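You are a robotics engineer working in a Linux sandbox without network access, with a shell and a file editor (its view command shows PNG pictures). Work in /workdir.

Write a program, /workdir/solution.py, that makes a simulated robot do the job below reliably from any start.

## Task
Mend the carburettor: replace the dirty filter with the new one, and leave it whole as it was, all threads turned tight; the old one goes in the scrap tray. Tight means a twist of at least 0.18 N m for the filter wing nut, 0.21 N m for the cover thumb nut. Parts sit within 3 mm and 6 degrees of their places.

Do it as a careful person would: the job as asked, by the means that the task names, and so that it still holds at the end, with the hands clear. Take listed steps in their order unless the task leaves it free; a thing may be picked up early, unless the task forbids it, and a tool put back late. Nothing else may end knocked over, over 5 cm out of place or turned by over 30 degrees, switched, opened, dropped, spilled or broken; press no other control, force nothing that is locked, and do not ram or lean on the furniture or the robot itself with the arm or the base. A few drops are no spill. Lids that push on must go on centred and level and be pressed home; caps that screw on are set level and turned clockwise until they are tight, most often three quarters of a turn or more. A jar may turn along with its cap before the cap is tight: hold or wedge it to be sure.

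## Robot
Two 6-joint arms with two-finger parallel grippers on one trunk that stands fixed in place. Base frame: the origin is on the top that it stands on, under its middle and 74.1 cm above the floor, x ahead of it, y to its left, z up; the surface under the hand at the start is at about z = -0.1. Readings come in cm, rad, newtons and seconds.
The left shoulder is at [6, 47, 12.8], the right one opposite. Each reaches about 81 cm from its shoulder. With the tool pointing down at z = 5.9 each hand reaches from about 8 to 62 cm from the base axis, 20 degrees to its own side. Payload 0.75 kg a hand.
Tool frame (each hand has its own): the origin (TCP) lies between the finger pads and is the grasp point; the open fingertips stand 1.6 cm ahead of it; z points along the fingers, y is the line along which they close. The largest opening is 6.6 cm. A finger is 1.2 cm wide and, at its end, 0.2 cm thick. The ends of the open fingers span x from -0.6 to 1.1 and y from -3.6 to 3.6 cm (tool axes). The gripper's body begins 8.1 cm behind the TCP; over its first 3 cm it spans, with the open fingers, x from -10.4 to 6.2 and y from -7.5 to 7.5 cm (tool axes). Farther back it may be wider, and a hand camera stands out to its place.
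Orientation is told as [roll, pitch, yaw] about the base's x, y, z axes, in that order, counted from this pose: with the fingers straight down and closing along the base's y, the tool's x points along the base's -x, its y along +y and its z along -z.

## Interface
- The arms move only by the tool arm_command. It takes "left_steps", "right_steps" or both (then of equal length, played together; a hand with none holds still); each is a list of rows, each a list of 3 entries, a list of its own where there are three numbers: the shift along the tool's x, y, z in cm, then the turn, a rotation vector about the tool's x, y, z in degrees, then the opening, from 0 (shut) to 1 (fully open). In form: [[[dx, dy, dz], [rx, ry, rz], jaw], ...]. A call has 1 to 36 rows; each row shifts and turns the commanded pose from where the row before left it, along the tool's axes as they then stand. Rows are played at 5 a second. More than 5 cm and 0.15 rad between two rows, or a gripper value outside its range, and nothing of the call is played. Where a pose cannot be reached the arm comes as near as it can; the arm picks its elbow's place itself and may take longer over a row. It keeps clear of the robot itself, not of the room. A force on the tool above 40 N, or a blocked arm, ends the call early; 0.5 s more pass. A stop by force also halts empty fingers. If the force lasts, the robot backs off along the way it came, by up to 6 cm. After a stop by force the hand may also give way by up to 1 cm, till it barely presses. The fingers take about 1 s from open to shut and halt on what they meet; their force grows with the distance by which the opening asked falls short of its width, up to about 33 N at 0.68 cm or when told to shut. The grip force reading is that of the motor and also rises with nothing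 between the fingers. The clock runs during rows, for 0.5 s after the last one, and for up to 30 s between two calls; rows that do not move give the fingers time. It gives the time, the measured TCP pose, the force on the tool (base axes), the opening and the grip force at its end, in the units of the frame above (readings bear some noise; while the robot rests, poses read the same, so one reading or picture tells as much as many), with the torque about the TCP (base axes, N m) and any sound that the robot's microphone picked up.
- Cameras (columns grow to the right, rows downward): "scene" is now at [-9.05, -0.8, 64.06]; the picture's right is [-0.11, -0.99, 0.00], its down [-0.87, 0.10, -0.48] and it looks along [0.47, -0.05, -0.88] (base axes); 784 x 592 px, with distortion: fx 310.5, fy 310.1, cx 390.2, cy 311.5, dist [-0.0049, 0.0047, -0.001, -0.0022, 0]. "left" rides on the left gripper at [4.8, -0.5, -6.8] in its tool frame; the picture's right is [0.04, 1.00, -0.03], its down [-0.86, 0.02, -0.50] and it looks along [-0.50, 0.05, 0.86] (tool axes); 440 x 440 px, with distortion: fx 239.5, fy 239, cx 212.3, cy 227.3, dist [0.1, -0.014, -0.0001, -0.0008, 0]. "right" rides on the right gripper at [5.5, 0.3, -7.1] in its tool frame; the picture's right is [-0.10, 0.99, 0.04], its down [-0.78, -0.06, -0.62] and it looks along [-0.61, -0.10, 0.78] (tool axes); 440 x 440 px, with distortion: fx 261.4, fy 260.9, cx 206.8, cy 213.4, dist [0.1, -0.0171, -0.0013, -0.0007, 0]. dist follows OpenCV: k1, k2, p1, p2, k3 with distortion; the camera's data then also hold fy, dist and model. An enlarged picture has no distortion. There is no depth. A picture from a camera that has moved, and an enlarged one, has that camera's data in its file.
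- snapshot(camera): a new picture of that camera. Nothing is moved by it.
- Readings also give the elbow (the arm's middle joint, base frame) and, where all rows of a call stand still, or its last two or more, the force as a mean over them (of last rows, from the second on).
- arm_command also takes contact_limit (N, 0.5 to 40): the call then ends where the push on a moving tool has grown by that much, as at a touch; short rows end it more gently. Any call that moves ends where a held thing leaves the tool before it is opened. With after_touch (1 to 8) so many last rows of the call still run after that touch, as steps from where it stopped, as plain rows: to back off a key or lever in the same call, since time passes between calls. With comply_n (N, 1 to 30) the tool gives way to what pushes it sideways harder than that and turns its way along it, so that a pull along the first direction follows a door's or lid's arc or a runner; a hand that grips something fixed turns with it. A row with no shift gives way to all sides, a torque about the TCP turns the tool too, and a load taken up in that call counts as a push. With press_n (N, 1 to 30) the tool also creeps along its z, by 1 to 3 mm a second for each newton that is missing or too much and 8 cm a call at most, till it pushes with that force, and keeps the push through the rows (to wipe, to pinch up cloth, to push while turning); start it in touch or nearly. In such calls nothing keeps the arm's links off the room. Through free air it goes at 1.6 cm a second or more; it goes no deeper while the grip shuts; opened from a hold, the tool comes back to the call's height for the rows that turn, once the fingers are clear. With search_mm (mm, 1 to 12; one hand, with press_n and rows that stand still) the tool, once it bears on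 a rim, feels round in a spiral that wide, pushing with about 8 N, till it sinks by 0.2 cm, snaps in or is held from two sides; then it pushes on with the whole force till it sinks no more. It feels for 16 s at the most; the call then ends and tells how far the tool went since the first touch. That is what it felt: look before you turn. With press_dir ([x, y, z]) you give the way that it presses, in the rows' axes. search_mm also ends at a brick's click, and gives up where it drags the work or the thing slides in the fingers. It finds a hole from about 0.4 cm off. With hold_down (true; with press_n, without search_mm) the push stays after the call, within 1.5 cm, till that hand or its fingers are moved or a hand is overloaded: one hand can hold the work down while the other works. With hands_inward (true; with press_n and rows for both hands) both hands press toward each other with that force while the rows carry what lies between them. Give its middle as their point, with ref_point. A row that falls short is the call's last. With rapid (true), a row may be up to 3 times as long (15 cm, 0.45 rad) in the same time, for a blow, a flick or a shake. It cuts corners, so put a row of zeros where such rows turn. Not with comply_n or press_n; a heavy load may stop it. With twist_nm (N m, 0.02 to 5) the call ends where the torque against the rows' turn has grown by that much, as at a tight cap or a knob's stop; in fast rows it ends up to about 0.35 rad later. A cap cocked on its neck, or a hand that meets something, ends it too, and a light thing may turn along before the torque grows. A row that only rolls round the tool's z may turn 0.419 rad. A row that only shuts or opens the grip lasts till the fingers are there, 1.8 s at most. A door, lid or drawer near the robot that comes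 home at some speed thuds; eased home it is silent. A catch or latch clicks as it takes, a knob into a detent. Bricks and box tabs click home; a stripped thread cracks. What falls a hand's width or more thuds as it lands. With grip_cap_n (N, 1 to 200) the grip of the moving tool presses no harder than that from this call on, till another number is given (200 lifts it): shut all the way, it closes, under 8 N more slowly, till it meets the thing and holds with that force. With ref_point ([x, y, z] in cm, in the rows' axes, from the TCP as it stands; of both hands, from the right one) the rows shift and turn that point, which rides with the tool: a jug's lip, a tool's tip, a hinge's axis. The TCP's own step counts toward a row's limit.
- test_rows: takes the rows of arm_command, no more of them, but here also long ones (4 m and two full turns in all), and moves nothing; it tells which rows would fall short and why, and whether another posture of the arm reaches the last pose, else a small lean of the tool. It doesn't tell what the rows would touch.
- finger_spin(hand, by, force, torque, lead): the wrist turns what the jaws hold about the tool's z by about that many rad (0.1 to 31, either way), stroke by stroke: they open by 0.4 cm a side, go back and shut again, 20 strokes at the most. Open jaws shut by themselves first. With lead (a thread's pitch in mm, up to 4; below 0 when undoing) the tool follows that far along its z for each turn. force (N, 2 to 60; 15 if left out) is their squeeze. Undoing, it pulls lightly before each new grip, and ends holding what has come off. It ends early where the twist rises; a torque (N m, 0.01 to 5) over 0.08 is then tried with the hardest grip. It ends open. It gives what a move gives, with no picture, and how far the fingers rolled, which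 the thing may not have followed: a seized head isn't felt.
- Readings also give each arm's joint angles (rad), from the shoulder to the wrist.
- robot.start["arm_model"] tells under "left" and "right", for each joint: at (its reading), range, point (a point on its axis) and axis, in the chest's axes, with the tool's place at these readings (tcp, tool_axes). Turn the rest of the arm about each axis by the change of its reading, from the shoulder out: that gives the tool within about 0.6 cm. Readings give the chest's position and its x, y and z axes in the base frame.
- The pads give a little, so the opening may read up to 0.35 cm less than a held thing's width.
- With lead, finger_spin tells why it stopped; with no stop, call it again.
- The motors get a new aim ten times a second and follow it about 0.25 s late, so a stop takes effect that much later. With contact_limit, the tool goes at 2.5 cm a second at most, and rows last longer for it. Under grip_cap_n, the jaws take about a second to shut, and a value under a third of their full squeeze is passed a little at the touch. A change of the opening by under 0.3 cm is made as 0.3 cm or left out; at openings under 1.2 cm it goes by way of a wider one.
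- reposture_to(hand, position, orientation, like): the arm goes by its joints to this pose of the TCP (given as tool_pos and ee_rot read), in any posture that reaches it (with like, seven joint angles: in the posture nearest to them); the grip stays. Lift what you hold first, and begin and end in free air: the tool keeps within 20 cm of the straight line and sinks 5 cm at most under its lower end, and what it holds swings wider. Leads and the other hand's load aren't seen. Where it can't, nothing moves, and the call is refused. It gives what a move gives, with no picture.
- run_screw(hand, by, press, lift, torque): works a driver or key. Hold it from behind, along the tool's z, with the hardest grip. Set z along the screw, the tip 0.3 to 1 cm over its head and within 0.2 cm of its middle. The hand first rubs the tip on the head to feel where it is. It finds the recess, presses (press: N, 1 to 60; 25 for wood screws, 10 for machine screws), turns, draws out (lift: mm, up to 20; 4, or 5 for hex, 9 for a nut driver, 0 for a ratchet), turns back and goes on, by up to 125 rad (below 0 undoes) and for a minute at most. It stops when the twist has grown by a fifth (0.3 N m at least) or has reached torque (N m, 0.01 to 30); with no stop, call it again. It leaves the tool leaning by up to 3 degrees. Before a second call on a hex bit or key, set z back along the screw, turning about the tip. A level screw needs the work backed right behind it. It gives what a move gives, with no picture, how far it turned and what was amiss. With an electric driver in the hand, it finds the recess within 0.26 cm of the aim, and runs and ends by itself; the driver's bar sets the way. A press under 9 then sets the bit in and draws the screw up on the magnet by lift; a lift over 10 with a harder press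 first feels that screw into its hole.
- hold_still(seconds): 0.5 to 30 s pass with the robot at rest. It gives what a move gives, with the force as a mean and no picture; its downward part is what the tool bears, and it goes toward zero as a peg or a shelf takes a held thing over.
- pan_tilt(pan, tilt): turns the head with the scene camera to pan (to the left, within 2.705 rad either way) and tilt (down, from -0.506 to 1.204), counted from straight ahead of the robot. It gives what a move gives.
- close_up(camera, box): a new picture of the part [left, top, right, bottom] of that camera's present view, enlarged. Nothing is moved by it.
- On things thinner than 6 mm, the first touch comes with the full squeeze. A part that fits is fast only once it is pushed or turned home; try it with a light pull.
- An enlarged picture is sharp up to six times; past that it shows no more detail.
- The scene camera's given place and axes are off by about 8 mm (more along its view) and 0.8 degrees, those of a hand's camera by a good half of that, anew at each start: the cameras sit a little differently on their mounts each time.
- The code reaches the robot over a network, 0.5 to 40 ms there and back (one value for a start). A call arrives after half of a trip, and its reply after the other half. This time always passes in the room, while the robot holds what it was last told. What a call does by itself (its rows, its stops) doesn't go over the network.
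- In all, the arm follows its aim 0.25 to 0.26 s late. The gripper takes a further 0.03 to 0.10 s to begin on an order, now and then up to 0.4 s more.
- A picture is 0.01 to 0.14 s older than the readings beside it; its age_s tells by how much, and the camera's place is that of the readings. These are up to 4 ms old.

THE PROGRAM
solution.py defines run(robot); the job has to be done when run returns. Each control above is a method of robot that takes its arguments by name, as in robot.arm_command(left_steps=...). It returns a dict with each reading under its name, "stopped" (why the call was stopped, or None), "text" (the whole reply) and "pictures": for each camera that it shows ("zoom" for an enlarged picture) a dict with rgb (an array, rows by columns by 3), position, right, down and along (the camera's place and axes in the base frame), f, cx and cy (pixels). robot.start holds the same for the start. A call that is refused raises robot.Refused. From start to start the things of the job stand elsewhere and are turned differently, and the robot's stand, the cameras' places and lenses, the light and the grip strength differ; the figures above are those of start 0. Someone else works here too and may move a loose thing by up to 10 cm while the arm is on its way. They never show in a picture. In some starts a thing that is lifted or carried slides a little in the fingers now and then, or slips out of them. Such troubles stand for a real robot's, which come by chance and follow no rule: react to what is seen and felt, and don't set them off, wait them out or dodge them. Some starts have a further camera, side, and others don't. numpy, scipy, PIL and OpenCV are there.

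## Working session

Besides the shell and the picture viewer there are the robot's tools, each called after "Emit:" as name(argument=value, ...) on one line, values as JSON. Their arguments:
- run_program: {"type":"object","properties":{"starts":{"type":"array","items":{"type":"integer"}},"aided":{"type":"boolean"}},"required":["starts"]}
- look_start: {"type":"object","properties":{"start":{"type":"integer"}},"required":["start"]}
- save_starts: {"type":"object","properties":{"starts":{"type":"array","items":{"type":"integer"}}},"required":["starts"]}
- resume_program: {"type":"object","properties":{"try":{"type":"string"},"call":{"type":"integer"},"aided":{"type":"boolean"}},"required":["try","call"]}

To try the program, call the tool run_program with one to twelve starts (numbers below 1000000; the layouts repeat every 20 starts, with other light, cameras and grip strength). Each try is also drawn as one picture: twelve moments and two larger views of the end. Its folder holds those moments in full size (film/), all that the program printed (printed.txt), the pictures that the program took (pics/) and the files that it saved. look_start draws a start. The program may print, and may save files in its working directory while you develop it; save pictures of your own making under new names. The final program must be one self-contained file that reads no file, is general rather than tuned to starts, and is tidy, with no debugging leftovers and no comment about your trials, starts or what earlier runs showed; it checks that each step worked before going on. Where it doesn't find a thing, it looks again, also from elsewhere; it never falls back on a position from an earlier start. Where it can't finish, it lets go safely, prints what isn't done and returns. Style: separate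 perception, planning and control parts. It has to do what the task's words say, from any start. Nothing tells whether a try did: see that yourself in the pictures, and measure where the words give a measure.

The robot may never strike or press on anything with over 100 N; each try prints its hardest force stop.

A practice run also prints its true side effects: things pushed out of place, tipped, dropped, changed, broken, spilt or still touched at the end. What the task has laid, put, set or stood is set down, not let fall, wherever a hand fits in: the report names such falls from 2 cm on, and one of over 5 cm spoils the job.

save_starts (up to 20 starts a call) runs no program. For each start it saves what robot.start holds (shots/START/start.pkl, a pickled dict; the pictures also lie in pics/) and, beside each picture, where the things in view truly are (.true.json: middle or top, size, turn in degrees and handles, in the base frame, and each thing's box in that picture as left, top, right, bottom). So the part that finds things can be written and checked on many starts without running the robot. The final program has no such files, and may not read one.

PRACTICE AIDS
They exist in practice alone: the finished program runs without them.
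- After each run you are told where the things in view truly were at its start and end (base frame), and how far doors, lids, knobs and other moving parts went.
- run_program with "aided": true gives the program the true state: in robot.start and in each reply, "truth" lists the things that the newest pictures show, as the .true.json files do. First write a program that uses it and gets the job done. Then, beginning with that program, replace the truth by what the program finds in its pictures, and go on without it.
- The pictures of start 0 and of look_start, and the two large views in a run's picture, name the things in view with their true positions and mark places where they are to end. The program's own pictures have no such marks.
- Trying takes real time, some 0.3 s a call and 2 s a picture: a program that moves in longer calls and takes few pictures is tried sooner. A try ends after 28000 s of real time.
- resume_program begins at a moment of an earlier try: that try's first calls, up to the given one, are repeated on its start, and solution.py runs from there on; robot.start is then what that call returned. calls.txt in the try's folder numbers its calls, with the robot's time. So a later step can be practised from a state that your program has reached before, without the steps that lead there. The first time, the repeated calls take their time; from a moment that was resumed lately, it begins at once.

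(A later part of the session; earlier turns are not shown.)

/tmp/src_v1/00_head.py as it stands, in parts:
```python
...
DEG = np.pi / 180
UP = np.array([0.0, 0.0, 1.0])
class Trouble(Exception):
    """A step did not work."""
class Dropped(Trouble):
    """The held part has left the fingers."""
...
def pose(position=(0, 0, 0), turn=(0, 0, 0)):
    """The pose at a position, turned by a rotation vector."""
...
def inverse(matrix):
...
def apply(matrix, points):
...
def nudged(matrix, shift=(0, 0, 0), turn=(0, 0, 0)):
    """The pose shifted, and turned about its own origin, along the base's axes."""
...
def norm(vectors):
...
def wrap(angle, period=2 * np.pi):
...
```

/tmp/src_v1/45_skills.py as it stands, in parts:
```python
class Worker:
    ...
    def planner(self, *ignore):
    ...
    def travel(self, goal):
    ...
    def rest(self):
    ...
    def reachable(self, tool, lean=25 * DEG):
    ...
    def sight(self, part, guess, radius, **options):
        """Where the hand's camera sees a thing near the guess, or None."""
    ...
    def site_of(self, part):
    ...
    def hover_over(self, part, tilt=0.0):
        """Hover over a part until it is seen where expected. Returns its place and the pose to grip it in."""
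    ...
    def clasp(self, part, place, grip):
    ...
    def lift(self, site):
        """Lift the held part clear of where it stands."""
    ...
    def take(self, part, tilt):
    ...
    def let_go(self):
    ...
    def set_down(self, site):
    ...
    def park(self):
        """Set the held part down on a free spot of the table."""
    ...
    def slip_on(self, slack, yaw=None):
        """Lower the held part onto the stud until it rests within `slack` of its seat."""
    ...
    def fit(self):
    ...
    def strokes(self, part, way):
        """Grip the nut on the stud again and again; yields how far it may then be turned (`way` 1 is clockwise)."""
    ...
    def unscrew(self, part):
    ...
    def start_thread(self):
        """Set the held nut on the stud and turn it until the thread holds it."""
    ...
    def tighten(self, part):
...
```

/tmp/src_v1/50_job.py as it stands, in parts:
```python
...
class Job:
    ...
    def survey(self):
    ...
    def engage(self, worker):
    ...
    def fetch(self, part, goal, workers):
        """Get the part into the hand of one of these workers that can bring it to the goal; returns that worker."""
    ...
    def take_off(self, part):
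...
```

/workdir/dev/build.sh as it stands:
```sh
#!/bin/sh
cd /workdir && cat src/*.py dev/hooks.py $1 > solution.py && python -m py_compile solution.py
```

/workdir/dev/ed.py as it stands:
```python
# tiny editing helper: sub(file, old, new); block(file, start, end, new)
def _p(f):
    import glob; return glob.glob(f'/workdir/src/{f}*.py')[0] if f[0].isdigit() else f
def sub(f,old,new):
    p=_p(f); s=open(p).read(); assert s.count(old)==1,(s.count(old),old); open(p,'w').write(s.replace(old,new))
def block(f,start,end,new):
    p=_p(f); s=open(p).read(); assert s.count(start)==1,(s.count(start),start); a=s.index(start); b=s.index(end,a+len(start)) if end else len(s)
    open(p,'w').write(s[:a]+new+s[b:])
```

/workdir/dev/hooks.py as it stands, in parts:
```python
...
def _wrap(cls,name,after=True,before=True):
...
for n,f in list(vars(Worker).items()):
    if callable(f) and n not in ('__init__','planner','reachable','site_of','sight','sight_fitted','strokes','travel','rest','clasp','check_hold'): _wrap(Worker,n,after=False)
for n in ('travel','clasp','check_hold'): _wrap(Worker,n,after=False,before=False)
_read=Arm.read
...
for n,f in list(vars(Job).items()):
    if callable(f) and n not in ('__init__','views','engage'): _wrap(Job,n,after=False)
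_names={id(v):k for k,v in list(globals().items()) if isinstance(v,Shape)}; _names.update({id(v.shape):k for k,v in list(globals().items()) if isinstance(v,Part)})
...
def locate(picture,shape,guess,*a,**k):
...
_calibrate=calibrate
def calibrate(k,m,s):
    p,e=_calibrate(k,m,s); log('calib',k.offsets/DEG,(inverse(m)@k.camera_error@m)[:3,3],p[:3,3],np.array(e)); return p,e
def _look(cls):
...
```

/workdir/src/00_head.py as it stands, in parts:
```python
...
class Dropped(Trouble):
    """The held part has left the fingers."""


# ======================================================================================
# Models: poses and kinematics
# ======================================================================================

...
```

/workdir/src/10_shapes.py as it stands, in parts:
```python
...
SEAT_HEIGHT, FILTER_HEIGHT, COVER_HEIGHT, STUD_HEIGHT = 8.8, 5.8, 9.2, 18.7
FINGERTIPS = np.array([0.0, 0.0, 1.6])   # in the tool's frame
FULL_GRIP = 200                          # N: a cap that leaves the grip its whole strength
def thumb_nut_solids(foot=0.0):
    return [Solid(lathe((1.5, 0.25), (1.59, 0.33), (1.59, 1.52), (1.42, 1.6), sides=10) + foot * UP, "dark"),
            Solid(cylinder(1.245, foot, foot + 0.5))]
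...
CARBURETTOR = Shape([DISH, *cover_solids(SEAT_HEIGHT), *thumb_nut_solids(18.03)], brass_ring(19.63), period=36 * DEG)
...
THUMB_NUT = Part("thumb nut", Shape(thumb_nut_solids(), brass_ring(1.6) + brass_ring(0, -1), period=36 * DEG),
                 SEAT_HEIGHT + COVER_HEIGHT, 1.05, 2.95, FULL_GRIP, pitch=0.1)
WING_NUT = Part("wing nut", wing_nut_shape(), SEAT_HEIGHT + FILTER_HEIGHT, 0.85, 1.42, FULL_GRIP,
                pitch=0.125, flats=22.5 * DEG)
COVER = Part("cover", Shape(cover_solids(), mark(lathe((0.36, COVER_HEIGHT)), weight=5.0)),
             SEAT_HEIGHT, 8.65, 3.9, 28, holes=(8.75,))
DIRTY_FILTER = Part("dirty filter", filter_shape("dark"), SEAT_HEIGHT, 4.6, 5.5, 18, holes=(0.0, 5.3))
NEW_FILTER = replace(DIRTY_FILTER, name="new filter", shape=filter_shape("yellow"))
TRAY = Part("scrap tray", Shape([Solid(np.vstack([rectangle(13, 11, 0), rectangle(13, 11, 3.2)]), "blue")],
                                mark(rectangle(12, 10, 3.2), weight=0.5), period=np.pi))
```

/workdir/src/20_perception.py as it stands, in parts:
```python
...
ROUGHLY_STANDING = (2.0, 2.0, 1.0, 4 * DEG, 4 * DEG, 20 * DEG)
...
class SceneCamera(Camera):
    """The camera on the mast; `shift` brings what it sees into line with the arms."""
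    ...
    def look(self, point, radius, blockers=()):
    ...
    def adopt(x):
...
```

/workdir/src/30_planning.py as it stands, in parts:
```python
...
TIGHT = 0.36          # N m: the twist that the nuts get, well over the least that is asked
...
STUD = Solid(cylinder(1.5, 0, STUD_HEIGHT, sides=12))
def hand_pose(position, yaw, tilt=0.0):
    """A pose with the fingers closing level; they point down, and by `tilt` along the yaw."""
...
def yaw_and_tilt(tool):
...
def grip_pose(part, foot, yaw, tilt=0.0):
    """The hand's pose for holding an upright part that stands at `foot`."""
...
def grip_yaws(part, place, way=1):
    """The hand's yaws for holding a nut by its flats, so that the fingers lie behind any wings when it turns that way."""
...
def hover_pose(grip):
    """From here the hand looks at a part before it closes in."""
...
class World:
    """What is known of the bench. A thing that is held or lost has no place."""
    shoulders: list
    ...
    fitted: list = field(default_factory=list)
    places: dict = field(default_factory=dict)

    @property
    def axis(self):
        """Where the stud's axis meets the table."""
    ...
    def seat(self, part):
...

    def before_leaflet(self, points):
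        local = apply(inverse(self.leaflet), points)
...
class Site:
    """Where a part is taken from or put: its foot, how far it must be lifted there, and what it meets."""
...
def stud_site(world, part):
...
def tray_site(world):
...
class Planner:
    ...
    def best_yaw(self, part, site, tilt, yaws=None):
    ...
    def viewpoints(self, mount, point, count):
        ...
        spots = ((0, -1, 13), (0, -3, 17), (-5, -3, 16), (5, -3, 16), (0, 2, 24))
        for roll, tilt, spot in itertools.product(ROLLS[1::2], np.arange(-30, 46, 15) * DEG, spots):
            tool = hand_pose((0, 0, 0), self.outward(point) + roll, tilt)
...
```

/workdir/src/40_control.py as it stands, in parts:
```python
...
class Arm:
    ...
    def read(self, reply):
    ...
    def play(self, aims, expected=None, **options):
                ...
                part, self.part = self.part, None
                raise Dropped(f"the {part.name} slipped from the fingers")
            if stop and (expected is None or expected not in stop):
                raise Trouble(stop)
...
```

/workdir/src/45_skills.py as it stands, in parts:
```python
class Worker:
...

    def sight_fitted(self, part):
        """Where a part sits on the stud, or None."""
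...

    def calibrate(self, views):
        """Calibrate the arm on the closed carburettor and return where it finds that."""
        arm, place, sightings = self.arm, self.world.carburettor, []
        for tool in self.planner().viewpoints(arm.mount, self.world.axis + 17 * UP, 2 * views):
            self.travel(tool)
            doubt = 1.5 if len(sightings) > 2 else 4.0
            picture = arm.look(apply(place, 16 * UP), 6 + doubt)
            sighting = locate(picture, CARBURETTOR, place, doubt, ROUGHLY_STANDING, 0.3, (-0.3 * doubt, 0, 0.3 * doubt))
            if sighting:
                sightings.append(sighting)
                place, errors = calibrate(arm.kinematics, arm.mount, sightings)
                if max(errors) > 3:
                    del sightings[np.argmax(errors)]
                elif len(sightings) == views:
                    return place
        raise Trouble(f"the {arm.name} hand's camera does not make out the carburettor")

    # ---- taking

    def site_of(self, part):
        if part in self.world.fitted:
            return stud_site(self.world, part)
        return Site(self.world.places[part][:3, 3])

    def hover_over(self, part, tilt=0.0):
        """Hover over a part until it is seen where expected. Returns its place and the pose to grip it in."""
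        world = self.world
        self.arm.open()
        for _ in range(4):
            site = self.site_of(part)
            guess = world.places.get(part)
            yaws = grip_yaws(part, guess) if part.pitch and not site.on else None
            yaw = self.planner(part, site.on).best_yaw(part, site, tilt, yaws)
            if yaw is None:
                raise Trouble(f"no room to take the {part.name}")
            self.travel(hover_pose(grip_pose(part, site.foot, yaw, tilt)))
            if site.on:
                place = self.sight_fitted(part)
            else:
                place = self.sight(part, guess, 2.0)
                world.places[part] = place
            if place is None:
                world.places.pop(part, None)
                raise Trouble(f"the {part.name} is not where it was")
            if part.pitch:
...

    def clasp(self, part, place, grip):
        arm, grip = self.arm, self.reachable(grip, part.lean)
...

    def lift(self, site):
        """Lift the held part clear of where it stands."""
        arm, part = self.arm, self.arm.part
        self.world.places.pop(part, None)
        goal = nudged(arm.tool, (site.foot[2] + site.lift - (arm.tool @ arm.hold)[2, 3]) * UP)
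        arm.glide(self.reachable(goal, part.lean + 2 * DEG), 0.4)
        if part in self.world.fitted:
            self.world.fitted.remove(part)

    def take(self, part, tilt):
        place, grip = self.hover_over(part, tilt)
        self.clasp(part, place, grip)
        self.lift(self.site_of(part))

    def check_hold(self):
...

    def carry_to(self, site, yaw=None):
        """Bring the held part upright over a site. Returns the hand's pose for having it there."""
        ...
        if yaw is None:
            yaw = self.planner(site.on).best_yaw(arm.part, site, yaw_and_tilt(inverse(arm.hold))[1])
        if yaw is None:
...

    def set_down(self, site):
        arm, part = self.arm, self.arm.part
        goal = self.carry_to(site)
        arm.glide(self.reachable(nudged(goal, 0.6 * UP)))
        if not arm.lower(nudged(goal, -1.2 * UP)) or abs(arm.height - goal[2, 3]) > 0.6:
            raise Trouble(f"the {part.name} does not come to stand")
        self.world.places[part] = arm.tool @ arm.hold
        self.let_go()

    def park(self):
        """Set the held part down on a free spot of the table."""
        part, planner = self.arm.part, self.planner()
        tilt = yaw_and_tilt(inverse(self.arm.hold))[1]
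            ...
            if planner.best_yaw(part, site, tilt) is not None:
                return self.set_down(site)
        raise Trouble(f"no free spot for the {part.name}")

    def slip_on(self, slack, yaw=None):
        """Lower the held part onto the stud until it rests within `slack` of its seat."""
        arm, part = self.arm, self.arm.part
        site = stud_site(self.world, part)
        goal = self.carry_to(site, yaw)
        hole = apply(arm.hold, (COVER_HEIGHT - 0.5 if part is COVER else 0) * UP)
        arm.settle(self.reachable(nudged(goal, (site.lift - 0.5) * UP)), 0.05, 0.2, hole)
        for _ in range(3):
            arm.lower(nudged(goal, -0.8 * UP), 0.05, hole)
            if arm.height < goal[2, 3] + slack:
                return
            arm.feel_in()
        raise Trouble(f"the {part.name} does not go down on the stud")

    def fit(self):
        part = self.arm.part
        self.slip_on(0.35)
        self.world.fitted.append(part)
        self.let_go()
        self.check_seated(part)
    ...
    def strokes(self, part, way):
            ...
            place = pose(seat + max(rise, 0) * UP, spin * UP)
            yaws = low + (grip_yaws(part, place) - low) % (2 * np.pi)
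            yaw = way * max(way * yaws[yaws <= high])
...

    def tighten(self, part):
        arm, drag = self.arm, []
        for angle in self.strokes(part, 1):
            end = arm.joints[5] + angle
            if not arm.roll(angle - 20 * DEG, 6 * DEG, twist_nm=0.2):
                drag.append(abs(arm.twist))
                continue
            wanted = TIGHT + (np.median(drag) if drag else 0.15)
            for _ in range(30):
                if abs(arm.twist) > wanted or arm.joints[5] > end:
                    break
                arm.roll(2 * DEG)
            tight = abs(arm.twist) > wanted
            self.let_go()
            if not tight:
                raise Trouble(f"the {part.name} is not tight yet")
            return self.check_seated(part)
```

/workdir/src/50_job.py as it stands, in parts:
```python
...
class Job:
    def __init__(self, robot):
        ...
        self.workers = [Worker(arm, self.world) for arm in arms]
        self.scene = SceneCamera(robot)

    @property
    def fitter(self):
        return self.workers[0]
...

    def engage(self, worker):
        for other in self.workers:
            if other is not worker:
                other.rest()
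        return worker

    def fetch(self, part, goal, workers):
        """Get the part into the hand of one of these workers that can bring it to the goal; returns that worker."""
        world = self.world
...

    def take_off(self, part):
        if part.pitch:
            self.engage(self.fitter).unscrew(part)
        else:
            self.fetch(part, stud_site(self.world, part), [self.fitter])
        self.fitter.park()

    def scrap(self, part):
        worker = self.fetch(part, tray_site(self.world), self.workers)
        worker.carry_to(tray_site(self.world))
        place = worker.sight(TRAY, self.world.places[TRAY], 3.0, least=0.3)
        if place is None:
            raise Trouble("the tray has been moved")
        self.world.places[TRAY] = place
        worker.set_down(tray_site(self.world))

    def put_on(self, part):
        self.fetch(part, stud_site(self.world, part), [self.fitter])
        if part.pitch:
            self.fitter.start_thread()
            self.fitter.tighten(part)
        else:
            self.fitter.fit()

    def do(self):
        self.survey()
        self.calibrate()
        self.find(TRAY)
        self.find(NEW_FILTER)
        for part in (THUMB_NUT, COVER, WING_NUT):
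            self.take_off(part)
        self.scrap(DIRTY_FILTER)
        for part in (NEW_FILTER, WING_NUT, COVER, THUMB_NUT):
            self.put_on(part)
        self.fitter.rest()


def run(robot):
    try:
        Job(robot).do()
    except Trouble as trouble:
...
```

View /tmp/m.png

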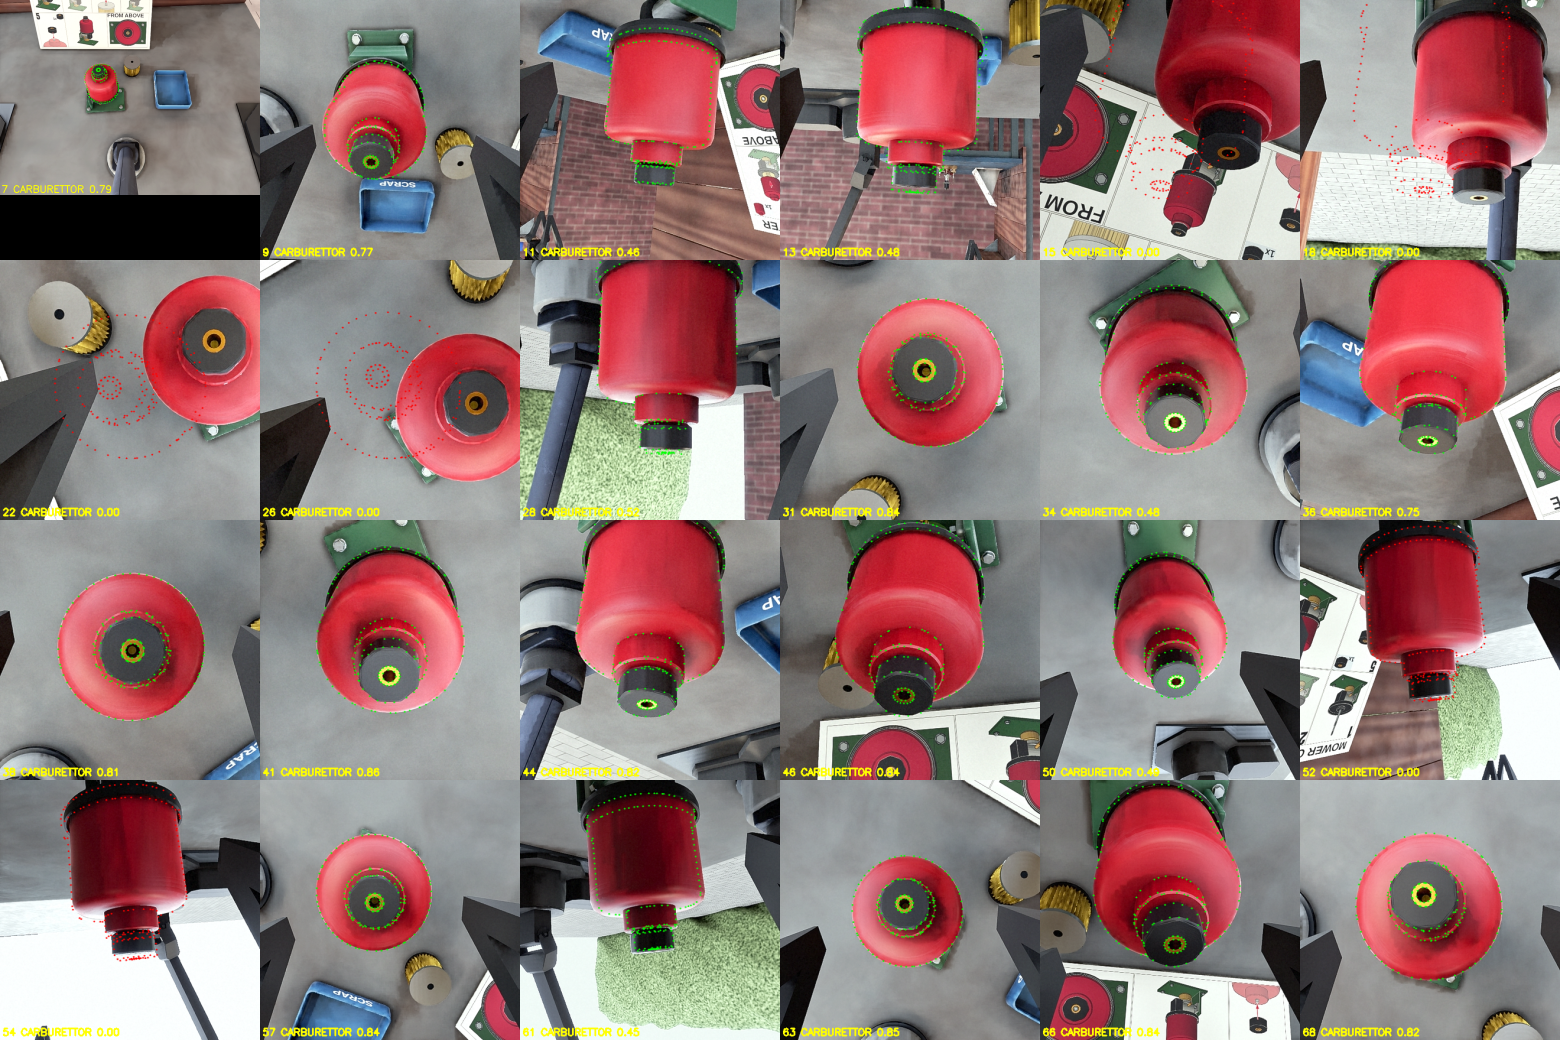

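```bash
cd /workdir && python - <<'EOF'
exec(open('/workdir/dev/ed.py').read())
sub('10','sides=10) + foot * UP, "dark"),','sides=10) + foot * UP),')
sub('30','np.arange(-30, 46, 15) * DEG','np.arange(-15, 46, 15) * DEG')
sub('30','''    """What is known of the bench. A thing that is held or lost has no place."""''','''    """What is known of the bench. A thing that is not held is fitted, has a place or is missing."""''')
sub('30','''    places: dict = field(default_factory=dict)
''','''    places: dict = field(default_factory=dict)
    missing: dict = field(default_factory=dict)   # where each was last known to be
''')
sub('30','''    def before_leaflet(''','''    def miss(self, part):
        self.missing[part] = self.places.pop(part)[:3, 3]

    def before_leaflet(''')
sub('00','''    """The held part has left the fingers."""
''','''    """The held part has left the fingers."""

    def __init__(self, part, position):
        super().__init__(f"the {part.name} slipped from the fingers")
        self.part, self.position = part, position
''')
sub('40','raise Dropped(f"the {part.name} slipped from the fingers")','raise Dropped(part, self.tool[:3, 3])')

block('45','    def calibrate(','    # ---- taking','''    def calibrate(self, views):
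        """Calibrate the arm on the closed carburettor. Returns where it finds that, and its sightings."""
        arm, place, sightings = self.arm, self.world.carburettor, []
        for tool in self.planner().viewpoints(arm.mount, self.world.axis + 17 * UP, 2 * views):
            self.travel(tool)
            doubt = 1.5 if len(sightings) > 2 else 4.0
            picture = arm.look(apply(place, 16 * UP), 6 + doubt)
            sighting = locate(picture, CARBURETTOR, place, doubt, ROUGHLY_STANDING, 0.3,
                              np.linspace(-0.5, 0.5, 5) * doubt, least=0.55)
            if sighting:
                sightings.append(sighting)
                place, errors = calibrate(arm.kinematics, arm.mount, sightings)
                while max(errors) > 2 and len(sightings) > 1:
                    del sightings[np.argmax(errors)]
                    place, errors = calibrate(arm.kinematics, arm.mount, sightings)
                if len(sightings) == views:
                    break
        if len(sightings) < 4:
            raise Trouble(f"the {arm.name} hand's camera does not make out the carburettor")
        return place, sightings

    def touch_top(self):
        """Touch the thumb nut with the shut fingers; returns the joints at the touch."""
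        arm, top = self.arm, self.world.axis + CARBURETTOR.height * UP
        yaw = self.planner(STUD).best_yaw(THUMB_NUT, self.site_of(THUMB_NUT), 0.0)
        goal = hand_pose(top, yaw) @ pose(-FINGERTIPS)
        above = nudged(goal, 3 * UP)
        self.travel(above)
        arm.shut(FULL_GRIP)
        if not arm.lower(nudged(goal, 0.5 * UP), 2.0):
            raise Trouble("the thumb nut is not to be felt")
        arm.relax()
        touch = arm.joints
        arm.glide(self.reachable(above))
        arm.open()
        return touch

''')
block('45','    def hover_over(','    def clasp(','''    def hover_over(self, part, tilt=0.0):
        """Hover over a part until it is seen where expected. Returns its place and the pose to grip it in."""
        world = self.world
        self.arm.open()
        for _ in range(4):
            site = self.site_of(part)
            yaws = grip_yaws(part, world.places[part]) if part.pitch and not site.on else None
            yaw = self.planner(part, site.on).best_yaw(part, site, tilt, yaws)
            if yaw is None:
                raise Trouble(f"no room to take the {part.name}")
            self.travel(hover_pose(grip_pose(part, site.foot, yaw, tilt)))
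            place = self.sight_fitted(part) if site.on else self.resight(part, 2.0)
            if place is None:
                raise Trouble(f"the {part.name} is not to be seen on the stud")
            twist = wrap(grip_yaws(part, place)[0] - yaw, part.shape.period) if part.pitch else 0.0
            if site.on or norm(place[:2, 3] - site.foot[:2]) < 0.5 and abs(twist) < 0.35:
                return place, grip_pose(part, place[:3, 3], yaw + twist, tilt)
        raise Trouble(f"the {part.name} does not keep still")

''')
sub('45','''    def sight_fitted(''','''    def resight(self, part, radius, **options):
        """Bring the place of a thing on the table up to date."""
        place = self.sight(part, self.world.places[part], radius, **options)
        if place is None:
            self.world.miss(part)
            raise Trouble(f"the {part.name} is not where it was")
        self.world.places[part] = place
        return place

    def sight_fitted(''')
block('45','    def lift(','    def take(','''    def lift(self, site):
        """Lift the held part clear of where it stands."""
        arm, part = self.arm, self.arm.part
        self.world.places.pop(part, None)
        if part in self.world.fitted:
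            self.world.fitted.remove(part)
        goal = nudged(arm.tool, (site.foot[2] + site.lift - (arm.tool @ arm.hold)[2, 3]) * UP)
        for _ in range(3):
            if arm.height > goal[2, 3] - 0.5:
                return
            arm.glide(self.reachable(goal, part.lean + 2 * DEG), 0.4)
        raise Trouble(f"the {part.name} does not come up")

''')
block('45','    def set_down(','    def park(','''    def set_down(self, site):
        arm, part = self.arm, self.arm.part
        goal = self.carry_to(site)
        if not arm.lower(goal, 1.4) or abs(arm.height - goal[2, 3]) > 0.7:
            raise Trouble(f"the {part.name} does not come to stand")
        self.world.places[part] = arm.tool @ arm.hold
        self.let_go()

''')
block('45','    def slip_on(','    def fit(','''    def slip_on(self, slack, yaw=None):
        """Lower the held part onto the stud until it rests within `slack` of its seat."""
        arm, part = self.arm, self.arm.part
        goal = self.carry_to(stud_site(self.world, part), yaw)
        narrows = [(STUD_HEIGHT - part.seat - hole, apply(arm.hold, hole * UP)) for hole in part.holes]
        arm.settle(self.reachable(nudged(goal, (STUD_HEIGHT + 0.7 - part.seat) * UP)), 0.06, 0.2, narrows[0][1])
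        for _ in range(3):
            arm.lower(goal, 0.8, narrows)
            if arm.height < goal[2, 3] + slack:
                return
            arm.feel_in()
        raise Trouble(f"the {part.name} does not go down on the stud")

''')
sub('45','''        self.let_go()
        self.check_seated(part)

    def check_seated''','''        self.let_go()

    def check_seated''')
sub('45','(grip_yaws(part, place) - low)','(grip_yaws(part, place, way) - low)')
block('45','    def tighten(','','''    def tighten(self, part):
        arm, drag = self.arm, []
        for angle in self.strokes(part, 1):
            end = arm.joints[5] + angle
            if not arm.roll(angle - 20 * DEG, 6 * DEG, twist_nm=0.2):
                drag.append(abs(arm.twist))
                continue
            wanted = TIGHT + (np.median(drag) if drag else 0.15)
            for _ in range(30):
                if arm.twist > wanted or arm.joints[5] > end:
                    break
                arm.roll(2 * DEG)
            tight = arm.twist > wanted
            self.let_go()
            if not tight:
                raise Trouble(f"the {part.name} is not tight yet")
            return

    # ---- after a trouble

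    def back_off(self):
        """Get the hand into free air. It keeps a loose part that it holds."""
        arm, world = self.arm, self.world
        if arm.part is None or arm.part in world.fitted:
            return self.let_go()
        foot = (arm.tool @ arm.hold)[:3, 3]
        on_stud = norm(foot[:2] - world.axis[:2]) < 3
        self.lift(stud_site(world, arm.part) if on_stud else Site(world.axis, 5.0))
''')

block('50','    def calibrate(','    def engage(','''    def adopt(self, carburettor):
        """Bring all that the mast camera tells into line with a better place of the carburettor."""
        world = self.world
        shift = carburettor[:3, 3] - world.axis
        world.carburettor, world.leaflet = carburettor, nudged(world.leaflet, shift)
        self.scene.shift = self.scene.shift + shift

    def calibrate(self):
        self.workers.sort(key=lambda worker: norm(worker.arm.kinematics.shoulder - self.world.axis))
        fitter, helper = self.workers
        place, sightings = self.engage(fitter).calibrate(9)
        self.adopt(place)
        self.adopt(calibrate(fitter.arm.kinematics, fitter.arm.mount, sightings, fitter.touch_top())[0])
        place, _ = self.engage(helper).calibrate(6)
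        helper.arm.kinematics.shift += self.world.axis - place[:3, 3]

    def views(self, part):
        """Pictures in which to seek a thing, each with the middle and the radius of the search."""
        world, blockers = self.world, self.world.blockers(part)
        self.engage(None)
        if part in world.missing:
            near = np.r_[world.missing[part][:2], world.axis[2]]
            yield self.scene.look(near, 12 + part.shape.size / 2, blockers), near, 12
        bench = np.r_[20, 0, world.axis[2]]
        yield self.scene.look(bench, 33, blockers), bench, 42
        for tool in self.fitter.planner().viewpoints(self.fitter.arm.mount, world.axis + 17 * UP, 6):
            self.engage(self.fitter).travel(tool)
            yield self.fitter.arm.look(world.axis, np.inf, blockers), bench, 42

    def find(self, part):
        world = self.world
        if part in world.places or part in world.fitted or self.holder(part):
            return
        for picture, middle, radius in self.views(part):
            sighting = locate(picture, part.shape, pose(middle), radius, allowed=world.before_leaflet, least=0.5)
            if sighting:
                world.places[part] = sighting.place
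                world.missing.pop(part, None)
                return
        raise Trouble(f"the {part.name} is not to be seen")

    def holder(self, part):
        return next((worker for worker in self.workers if worker.arm.part is part), None)

''')
block('50','    def engage(','    def fetch(','''    def engage(self, worker):
        """Clear the bench for a worker, or for the mast camera if it is None."""
        if self.busy not in (None, worker):
            self.busy.rest()
        self.busy = worker
        return worker

''')
sub('50','''        self.scene = SceneCamera(robot)
''','''        self.scene = SceneCamera(robot)
        self.busy = None   # the worker whose arm is over the bench
        self.troubles = (Trouble, robot.Refused)
''')
sub('50','''        world = self.world
        source = self.fitter.site_of(part)
''','''        world, holder = self.world, self.holder(part)
        if holder:
            if holder in workers and holder.yaw_for(goal) is not None:
                return self.engage(holder)
            self.engage(holder).park()
        self.find(part)
        source = self.fitter.site_of(part)
''')
sub('45','''    def carry_to(''','''    def yaw_for(self, site):
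        """The hand's yaw for putting the held part there, or None."""
        return self.planner(site.on).best_yaw(self.arm.part, site, yaw_and_tilt(inverse(self.arm.hold))[1])

    def carry_to(''')
sub('45','yaw = self.planner(site.on).best_yaw(arm.part, site, yaw_and_tilt(inverse(arm.hold))[1])','yaw = self.yaw_for(site)')
block('45','        part, planner = self.arm.part, self.planner()','                return self.set_down','''        part = self.arm.part
        for site in free_spots(self.world, part, self.planner(), (self.world.axis + self.arm.kinematics.shoulder) / 2):
            if self.yaw_for(site) is not None:
''')
block('50','    def take_off(','','''    def take_off(self, part):
        fitter = self.engage(self.fitter)
        if part in self.world.fitted:
            if part.pitch:
                fitter.unscrew(part)
            else:
                self.fetch(part, stud_site(self.world, part), [fitter])
        if fitter.arm.part:
            fitter.park()
        self.find(part)

    def scrap(self, part):
        self.find(TRAY)
        worker = self.fetch(part, tray_site(self.world), self.workers)
        worker.carry_to(tray_site(self.world))
        worker.resight(TRAY, 1.5, least=0.3, turned=False)
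        worker.set_down(tray_site(self.world))

    def put_on(self, part):
        if part not in self.world.fitted:
            self.fetch(part, stud_site(self.world, part), [self.fitter])
            if part.pitch:
                self.fitter.start_thread()
            else:
                self.fitter.fit()
        if part.pitch:
            self.fitter.tighten(part)
        self.fitter.check_seated(part)

    def persist(self, step, *arguments):
        """Do a step; after a trouble, go on with it from where things stand."""
        for tries_left in reversed(range(6)):
            try:
                return step(*arguments)
            except self.troubles as trouble:
                print("Trouble:", trouble)
                if isinstance(trouble, Dropped):
                    self.world.missing[trouble.part] = trouble.position
                if self.busy:
                    self.busy.back_off()
                if not tries_left:
                    raise

    def do(self):
        self.survey()
        self.calibrate()
        self.find(TRAY)
        self.find(NEW_FILTER)
        for part in (THUMB_NUT, COVER, WING_NUT):
            self.persist(self.take_off, part)
        self.persist(self.scrap, DIRTY_FILTER)
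        for part in (NEW_FILTER, WING_NUT, COVER, THUMB_NUT):
            self.persist(self.put_on, part)
        self.engage(None)


def run(robot):
    try:
        Job(robot).do()
    except Trouble as trouble:
        print("Not done:", trouble)
''')
sub('40','''            if stop and (expected is None or expected not in stop):''','''            if stop and "left the tool" in stop:
                return self.play(aims[first:], expected, **options)
            if stop and (expected is None or expected not in stop):''')
sub('dev/hooks.py','''def calibrate(k,m,s):
    p,e=_calibrate(k,m,s);''','''def calibrate(k,m,s,touch=None):
    p,e=_calibrate(k,m,s,touch);''')
sub('dev/hooks.py',"('__init__','views','engage')","('__init__','views','engage','holder','persist')")
sub('dev/hooks.py',"'clasp','check_hold'): _wrap(Worker,n,after=False)\n","'clasp','check_hold','yaw_for','resight'): _wrap(Worker,n,after=False)\n")
EOF
grep -h "left the tool" runs/*/calls.txt runs/*/log.txt runs/*/printed.txt 2>/dev/null | cut -c1-260 | head -5; sh dev/build.sh
```

```text
settle t=1011.1 p=[32.51  9.   19.89] z=[1.01 2.57] yaw=-134 e=[1.88 1.3  0.08] F=[1.0, 0.1, -0.4] Mz=-0.08 gap=0.0 gf=0.0 stopped in row 1 (left hand): the held thing left the tool; the commanded pose is now the measured one 
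settle t=1011.5 p=[32.48  9.02 19.89] z=[0.94 2.67] yaw=-134 e=[-0.03  0.02  0.  ] F=[-0.5, 1.1, -0.5] Mz=0.13 gap=0.0 gf=0.6 stopped in row 1 (left hand): the held thing left the tool; the commanded pose is now the measured one 
```

Emit:
run_program(starts=[123,128,132,134], aided=true)

```text
start 123: the program ran to its end; ended at 1155 s after 768 calls; force stops 0; side effects: none; picture: runs/027_start123/film.png
truly, at the start (base frame, cm): new filter middle [20.4, 6.4, 2.2], turned 52.0 degrees; filter cover middle [30.2, 13.1, 12.7], turned -85.0 degrees; cover thumb nut middle [30.2, 13.1, 18.1], turned -85.0 degrees; scrap tray top [32.5, -11.8, -0.3], turned -171.0 degrees; leaflet middle [53.0, 1.7, 12.6], turned -88.0 degrees
truly, at the end (base frame, cm): new filter middle [30.3, 13.0, 11.0], turned 128.0 degrees; filter cover middle [30.3, 13.0, 12.7], turned -85.0 degrees; cover thumb nut middle [30.2, 13.1, 18.1], turned -53.0 degrees; dirty filter middle [32.6, -12.0, 2.6], turned -96.0 degrees; scrap tray top [32.5, -12.0, -0.3], turned -171.0 degrees
Trouble: the fingers missed the wing nut
Trouble: the wing nut is not to be seen on the stud
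Trouble: the wing nut is not to be seen on the stud
Trouble: the wing nut is not to be seen on the stud
Trouble: the wing nut is not to be seen on the stud
peak 23 cpu 22 ['268:the fingers missed the wing nut', '488:the wing nut is not to be seen on the stud', '494:the wing nut is not to be seen on the stud', '500:the wing nut is not to be seen on the stud', '506:the wing nut is not to be seen on the stud']

start 128: the program ran to its end; ended at 1222 s after 817 calls; force stops 1, the hardest at 40 N; side effects: none; picture: runs/027_start128/film.png
truly, at the start (base frame, cm): new filter middle [37.3, -25.4, 2.6], turned -153.0 degrees; filter cover middle [29.7, -1.1, 13.1], turned -96.0 degrees; cover thumb nut middle [29.7, -1.1, 18.6], turned -146.0 degrees; scrap tray top [18.4, -30.8, 0.1], turned -106.0 degrees; scrap tray middle [18.4, -30.8, 1.3], turned -106.0 degrees
truly, at the end (base frame, cm): filter cover middle [29.6, -1.1, 13.1], turned -101.0 degrees; cover thumb nut middle [29.7, -1.1, 18.5], turned -21.0 degrees; dirty filter middle [18.5, -30.6, 3.0], turned -90.0 degrees; scrap tray top [18.4, -30.7, 0.1], turned -106.0 degrees; scrap tray middle [18.4, -30.7, 1.3], turned -106.0 degrees
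Trouble: stopped in row 5 (right hand): the force on the tool passed its limit at 40 N (the readings are from after the stop); the commanded pose is now the measured one
peak 20 cpu 21 ['153:stopped in row 5 (right hand): the force on the tool passed its li']

start 132: the program ran to its end; ended at 1403 s after 771 calls; force stops 0; side effects: none; picture: runs/027_start132/film.png
truly, at the start (base frame, cm): new filter middle [3.0, 13.8, 2.3], turned -144.0 degrees; filter cover middle [11.5, 5.3, 12.8], turned -90.0 degrees; cover thumb nut middle [11.5, 5.3, 18.3], turned 54.0 degrees; scrap tray top [3.7, -25.0, -0.2], turned -90.0 degrees; leaflet middle [37.9, 4.6, 12.6], turned -90.0 degrees; scrap tray middle [3.7, -25.0, 1.0], turned -90.0 degrees
truly, at the end (base frame, cm): filter cover middle [11.2, 5.7, 13.2], turned -133.0 degrees; cover thumb nut middle [11.5, 5.3, 18.7], turned -180.0 degrees; dirty filter middle [3.7, -24.9, 2.7], turned -77.0 degrees; scrap tray middle [3.7, -24.9, 1.0], turned -90.0 degrees
Trouble: the thumb nut slipped from the fingers
Trouble: the thumb nut is not where it was
Trouble: the thumb nut is not where it was
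Trouble: the thumb nut is not where it was
Trouble: the thumb nut is not where it was
Trouble: the thumb nut is not where it was
Not done: the thumb nut is not where it was
peak 23 cpu 82 ['672:the thumb nut slipped from the fingers', '692:the thumb nut is not where it was', '711:the thumb nut is not where it was', '730:the thumb nut is not where it was', '749:the thumb nut is not where it was', '768:the thumb nut is not where it was']

start 134: the program ran to its end; ended at 1226 s after 777 calls; force stops 0; side effects: none; picture: runs/027_start134/film.png
truly, at the start (base frame, cm): new filter middle [27.3, 16.9, 2.1], turned -161.0 degrees; filter cover middle [18.8, 12.0, 12.6], turned -88.0 degrees; cover thumb nut middle [18.8, 12.0, 18.1], turned 53.0 degrees; scrap tray top [12.8, -16.4, -0.4], turned -91.0 degrees; leaflet middle [43.9, 24.7, 12.5], turned -96.0 degrees
truly, at the end (base frame, cm): new filter middle [18.8, 12.1, 10.9], turned 104.0 degrees; filter cover middle [18.7, 12.1, 12.6], turned -86.0 degrees; cover thumb nut middle [18.8, 12.0, 18.0], turned -169.0 degrees; dirty filter middle [13.0, -15.7, 2.5], turned -101.0 degrees; leaflet middle [43.9, 24.7, 12.5], turned -96.0 degrees
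Trouble: the scrap tray is not where it was
Trouble: no clear way for the arm
peak 23 cpu 23 ['385:the scrap tray is not where it was', '643:no clear way for the arm']
```

```bash
cd /workdir && cat > dev/lg.sh <<'EOF'
#!/bin/sh
# lg.sh RUN from to [width] [exclude-regex]
awk -v a=$2 -v b=$3 '$1>=a && $1<=b' /workdir/runs/$1/log.txt | grep -v -E "${5:-NOTHING}" | sed 's/  */ /g' | cut -c1-${4:-190}
EOF
chmod +x dev/lg.sh; for s in 123 128 132 134; do echo == $s; grep -A5 "touch_top" runs/027_start$s/log.txt | grep -E "lower|calib|adopt" | cut -c1-170;  grep -B2 "touch_top" runs/027_start$s/log.txt | grep -E "calib" | cut -c1-170; done; dev/lg.sh 027_start123 250 275 230; dev/lg.sh 027_start123 474 515 200 "put_on|tighten|hover_over|let_go|back_off"
```

```text
== 123
  43  100    . lower (10) True | l [0. -0.04 20.33] y-54 t 0.2 F [1.3 -2.8 10.4] M 0.08 gap 0.00
  46  104   calib [0. 0.15 0.49 3.5 1.19 -0.34] [-0.06 0.15 -0.13] [30.32 13.83 -0.75] [0.65 0.79 0.53 0.99 0.75 0.72 0.57 0.88 0.44]
  46  104   adopt [30.32 13.83 -0.75] yaw -177 lean [0. 0.]
  47  111   calibrate 6
  30   79    calib [0. 0.16 0.49 3.5 1.19 -0.34] [-0.06 0.15 -0.13] [30.32 13.84 -0.75] [0.66 0.8 0.55 1. 0.77 0.7 0.57 0.89 0.43]
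== 128
  47  121    . lower (11) True | r [-0.01 -0. 20.36] y64 t 0.6 F [3.9 11.2 8.2] M -0.10 gap 0.00
  50  124   calib [0. 0.26 -0.6 0.4 3.11 1.43] [-0.12 -0.12 0.7] [28.75 -1.01 -0.06] [0.47 0.44 0.41 0.76 0.38 0.57 0.72 0.32 0.36]
  50  124   adopt [28.75 -1.01 -0.06] yaw 152 lean [0. 0.]
  52  134   calibrate 6
  34  108    calib [0. 0.27 -0.58 0.4 3.07 1.46] [-0.12 -0.13 0.72] [28.76 -1. -0.11] [0.52 0.42 0.39 0.79 0.35 0.57 0.68 0.3 0.37]
== 132
  44  115    . lower (11) True | l [0.05 -0.05 20.5] y-85 t 0.5 F [0.4 -3.1 13.1] M -0.01 gap 0.00
  47  118   calib [0. -0.06 -0.38 -3.37 2.6 0.63] [-0.15 0.02 -1.07] [10.03 4.85 -0.51] [0.75 0.91 1.07 0.54 1.06 0.68 0.72 0.51 0.84]
  47  118   adopt [10.03 4.85 -0.51] yaw -168 lean [0. 0.]
  49  129   calibrate 6
  31  101    calib [0. -0.19 -0.07 -3.4 2.26 0.64] [-0.15 -0.04 -0.89] [10.02 4.78 -0.74] [0.81 0.77 0.58 0.62 0.96 0.65 0.68 0.49 0.86]
== 134
  44  124    . lower (11) True | l [0.04 0. 20.28] y-69 t 0.5 F [0.6 0. 12.] M -0.01 gap 0.00
  47  128   calib [0. 0.12 -0.74 -3.22 -2.14 -0.65] [0.18 -0.14 0.5] [19.24 11.6 -0.5] [0.53 0.8 0.88 0.68 0.74 0.58 1.27 0.33 0.65]
  47  128   adopt [19.24 11.6 -0.5] yaw 171 lean [0. 0.]
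  48  135   calibrate 6
  30  102    calib [0. 0.13 -0.8 -3.23 -2.09 -0.66] [0.17 -0.13 0.45] [19.24 11.6 -0.41] [0.52 0.86 0.84 0.72 0.69 0.46 0.8 0.37 0.7]
 257 426 . settle (9) | l [-0. 0.03 16.43] y-75 t -0.2 F [1.4 -1. -0.8] M -0.05 gap 5.28
 258 428 . shut (1) | l [-0.01 0.04 16.44] y-75 t -0.2 F [1.7 -2.2 1.3] M -0.01 gap 1.39
 259 431 . roll (1) False | l [0.01 -0. 16.47] y-255 t 0.0 F [2. -0.5 1.6] M -0.12 gap 1.39 foot [-0.01 0.04 15.62] <T wing [30.2, 13.1, 15.3] y82 t0>
 261 433 . tug (2) False | l [0.01 -0. 16.49] y-254 t 0.5 F [0.3 0.2 0.] M 0.04 gap 1.39 foot [-0.01 0.05 15.64]
 264 437 . roll (1) False | l [0. -0.03 16.49] y-73 t -0.4 F [-0.7 0.9 -1.3] M 0.09 gap 5.28
 267 439 . settle (2) | l [-0.02 0.01 16.52] y-74 t -0.2 F [-0.3 0.6 -3.7] M 0.05 gap 5.28
 268 441 . shut (1) | l [-0.02 0.06 16.72] y-75 t -0.4 F [0.2 0.4 -0.5] M -0.01 gap 0.49 <T wing [30.2, 13.1, 15.3] y103 t0>
 268 441 !! clasp Trouble the fingers missed the wing nut
 268 441 back_off
 268 441 let_go
 271 445 take_off wing nut
 271 445 unscrew wing nut
 271 445 hover_over wing nut
 274 447 locate[0.1s] #274 WING_NUT 0.61 d [0.02 0.02 0.64] [30.34 13.86 14.49] yaw 104 lean [0.02 0.02]
 275 448 . roll (1) False | l [0.02 -0. 20.43] y-54 t 0.2 F [4.1 -4.6 1.5] M -0.08 gap 6.60
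 478 672 . lower (26) True | l [0.01 -0.05 16.33] y-254 t 0.5 F [1.1 -0.5 11.5] M -0.14 gap 1.39 foot [-0.01 -0.02 15.54] <T wing [30.2, 13.1, 15.5] y128 t0>
 479 678 . roll (1) False | l [0.05 -0.02 16.2] y-213 t 0.3 F [-2.6 0.8 5.] M 0.08 gap 1.39 foot [0.02 -0.01 15.4] <T wing [30.2, 13.1, 15.4] y169 t0>
 481 680 . tug (2) False | l [0.07 -0.02 16.22] y-213 t 0.7 F [0.7 -1.3 0.3] M 0.04 gap 1.39 foot [0.04 -0. 15.43]
 488 696 locate[0.2s] #488 WING_NUT none
 494 702 locate[0.2s] #494 WING_NUT none
 500 708 locate[0.2s] #500 WING_NUT none
 506 714 locate[0.2s] #506 WING_NUT none
 512 720 locate[0.2s] #512 WING_NUT 0.46 d [-0.09 0.12 1.12] [30.22 13.96 14.96] yaw -9 lean [0. 0.02]
 513 721 . roll (1) False | l [0.02 -0.03 20.48] y-32 t 0.1 F [3.5 -4.7 0.8] M -0.08 gap 6.60
```

```bash
cd /workdir && dev/lg.sh 027_start128 145 160 230; echo; dev/lg.sh 027_start132 600 695 230; python dev/show.py 027_start123 5 300 WING_NUT
```

```text
 146 295 . roll (1) False | r [0.11 0.11 19.82] y-64 t 0.3 F [-0.3 -3.3 -2.3] M 0.10 gap 5.28
 149 297 . settle (2) | r [-0.01 0.03 19.73] y-65 t -0.2 F [4.1 6.9 3.3] M 0.02 gap 5.28
 150 298 . shut (1) | r [-0.01 0.04 19.67] y-65 t -0.3 F [4.2 10.4 5.2] M 0.05 gap 3.08
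 151 304 . roll (1) False | r [-0.02 0.04 19.74] y-137 t -0.1 F [3.7 4.8 4.9] M -0.11 gap 3.08 foot [-0.05 0.02 18.69] <T thumb [29.7, -1.1, 19.1] y131 t0>
 152 305 . tug (1) True | r [-0.03 0.07 20.54] y-137 t -0.3 F [-5.7 -10.5 -4.4] M -0.04 gap 3.08 foot [-0.06 0.06 19.48] <T thumb [29.7, -1.0, 19.9] y132 t1>
 152 305 lift Site[28.75 -1.01 17.94]
 152 305 park
 152 305 set_down Site[16. -14. -0.06]
 152 305 carry_to Site[16. -14. -0.06]
 153 306 STOP stopped in row 5 (right hand): the force on the tool passed its limit at 40 N (the readings are from after the stop); the commanded pose is now the me
 153 306 !! travel Trouble stopped in row 5 (right hand): the force on the tool passed its limit at 40 N (the readings are from after the stop); the commanded pose is now the measured one <T thumb [30.0, -1.0, 19.5] y140 t3>
 153 306 back_off
 153 306 lift Site[28.75 -1.01 17.94]
 154 307 take_off thumb nut <T thumb [30.2, -0.7, 20.0] y140 t3>
 154 307 park
 154 307 set_down Site[16. -14. -0.06]
 154 307 carry_to Site[16. -14. -0.06]
 155 308 . anchor (1) | r [-0.41 -0.14 20.72] y-151 t -2.6 F [0.3 0.3 -0.2] M -0.04 gap 2.86 foot [-0.41 -0.11 19.67] <T thumb [30.2, -0.8, 20.1] y140 t3>
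 158 319 locate[0.0s] #158 THUMB_NUT 0.66 d [-0.01 -0.71 -0.58] [16.01 -14.66 2.28] yaw 164 lean [0.37 -0.55] HOLD [0.67 0.03 2.53] yaw 109 lean [0.8 -0.25] v <T thumb [16.9, -15.1, 3.3] y24 t0>

 601 990 . settle (3) | l [-0.04 0.18 28.45] y-84 t 1.6 F [-0.5 0.5 -1.9] M -0.04 gap 3.78 foot [0.07 0.11 19.34] <T cover [11.5, 5.4, 23.3] y-98 t0>
 637 1017 . lower (36) True | l [-0.02 0.07 18.34] y-84 t 2.8 F [-0.3 -4.1 12.6] M 0.03 gap 3.78 foot [0.08 -0.2 9.23] <T cover [11.5, 5.2, 12.8] y-98 t0>
 638 1034 . feel_in (1) | l [0. 0.23 18.15] y-87 t 3.3 F [-4.6 -7. 5.4] M 0.18 gap 3.81 foot [-0.05 -0.13 9.05] <T cover [11.5, 5.4, 12.8] y-101 t0>
 639 1035 . lower (1) True | l [0.05 0.2 18.14] y-85 t 2.3 F [-5.5 1.9 8.1] M -0.23 gap 3.81 foot [-0.01 0.01 9.03] <T cover [11.5, 5.4, 12.8] y-99 t0>
 639 1035 let_go
 642 1039 check_seated cover <T cover [11.1, 5.7, 13.2] y-131 t6>
 643 1039 locate[0.1s] #643 COVER 0.59 d [-0.03 0. 0.21] [10. 4.85 8.5] yaw -0 lean [-0.01 0.01]
 643 1039 put_on thumb nut
 643 1039 fetch thumb nut Site[10.03 4.85 17.49] (left)
 643 1039 find thumb nut
 643 1039 take thumb nut 0.00
 643 1039 hover_over thumb nut 0.00
 645 1040 . anchor (1) | l [1.48 0.84 22.5] y-83 t 0.7 F [0.4 1.1 -4.1] M -0.08 gap 6.60
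 647 1045 locate[0.2s] #647 THUMB_NUT 0.74 d [-0.04 0.05 0.04] [7.96 24.01 -0.48] yaw 138 lean [0.02 -0.19]
 653 1051 . settle (5) | l [-2.04 19.15 1.05] y-42 t -0.4 F [1.8 1. -0.3] M -0.03 gap 6.60
 654 1052 . shut (1) | l [-2.04 19.15 1.04] y-42 t -0.4 F [-1. -0.1 0.2] M -0.03 gap 3.07
 654 1052 lift Site[7.96 24.01 -0.48]
 655 1054 start_thread <T thumb [9.1, 24.4, 3.3] y143 t0>
 655 1054 slip_on 1.30 1.32
 655 1054 carry_to Site[10.03 4.85 17.49] 1.32
 658 1065 locate[0.0s] #658 THUMB_NUT 0.87 d [-0.02 0.07 -0.03] [10.43 4.94 19.31] yaw -103 lean [-0.09 0.12] HOLD [-0.04 0.02 1.94] yaw -1 lean [0.05 0.24] v <T thumb [11.9, 5.5, 20.0] y-99 t0>
 662 1068 . settle (4) | l [0.01 -0.06 20.38] y76 t -0.3 F [0.2 -1.1 -0.4] M 0.00 gap 3.07 foot [-0.01 -0.02 19.34] <T thumb [11.5, 5.4, 19.6] y-99 t0>
 671 1075 . lower (9) True | l [0.02 -0.07 19.56] y75 t -0.4 F [-0.1 -1. 9.] M -0.07 gap 3.07 foot [-0. -0.03 18.52] <T thumb [11.5, 5.3, 18.7] y-104 t0> <T cover [11.1, 5.7, 13.2] y-132 t6>
 672 1080 STOP stopped in row 20 (left hand): the held thing left the tool; the commanded pose is now the measured one
 672 1080 !! roll Dropped the thumb nut slipped from the fingers <T cover [11.2, 5.7, 13.2] y-133 t6> <T thumb [11.5, 5.3, 18.7] y-180 t0>
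 672 1080 back_off
 672 1080 let_go
 675 1084 put_on thumb nut
 675 1084 fetch thumb nut Site[10.03 4.85 17.49] (left)
 675 1084 find thumb nut
 676 1085 . anchor (1) | l [1.78 1.15 24.25] y-149 t -1.7 F [-1.2 7.9 -3.3] M 0.06 gap 6.60
 679 1094 locate[0.3s] #679 THUMB_NUT none
 680 1094 locate[4.0s] #680 THUMB_NUT none
 683 1107 locate[1.9s] #683 THUMB_NUT none
 685 1114 locate[2.4s] #685 THUMB_NUT none
 687 1119 locate[2.7s] #687 THUMB_NUT 0.52 d [-35.94 -20.68 -0.] [-15.94 -20.68 -0.51] yaw 1 lean [-0. -0.01]
 688 1128 take thumb nut 0.00
 688 1128 hover_over thumb nut 0.00
 692 1142 locate[0.1s] #692 THUMB_NUT none
 692 1142 !! hover_over Trouble the thumb nut is not where it was
 692 1142 back_off
 692 1142 let_go
 695 1146 put_on thumb nut
 695 1146 fetch thumb nut Site[10.03 4.85 17.49] (left)
 695 1146 find thumb nut
```

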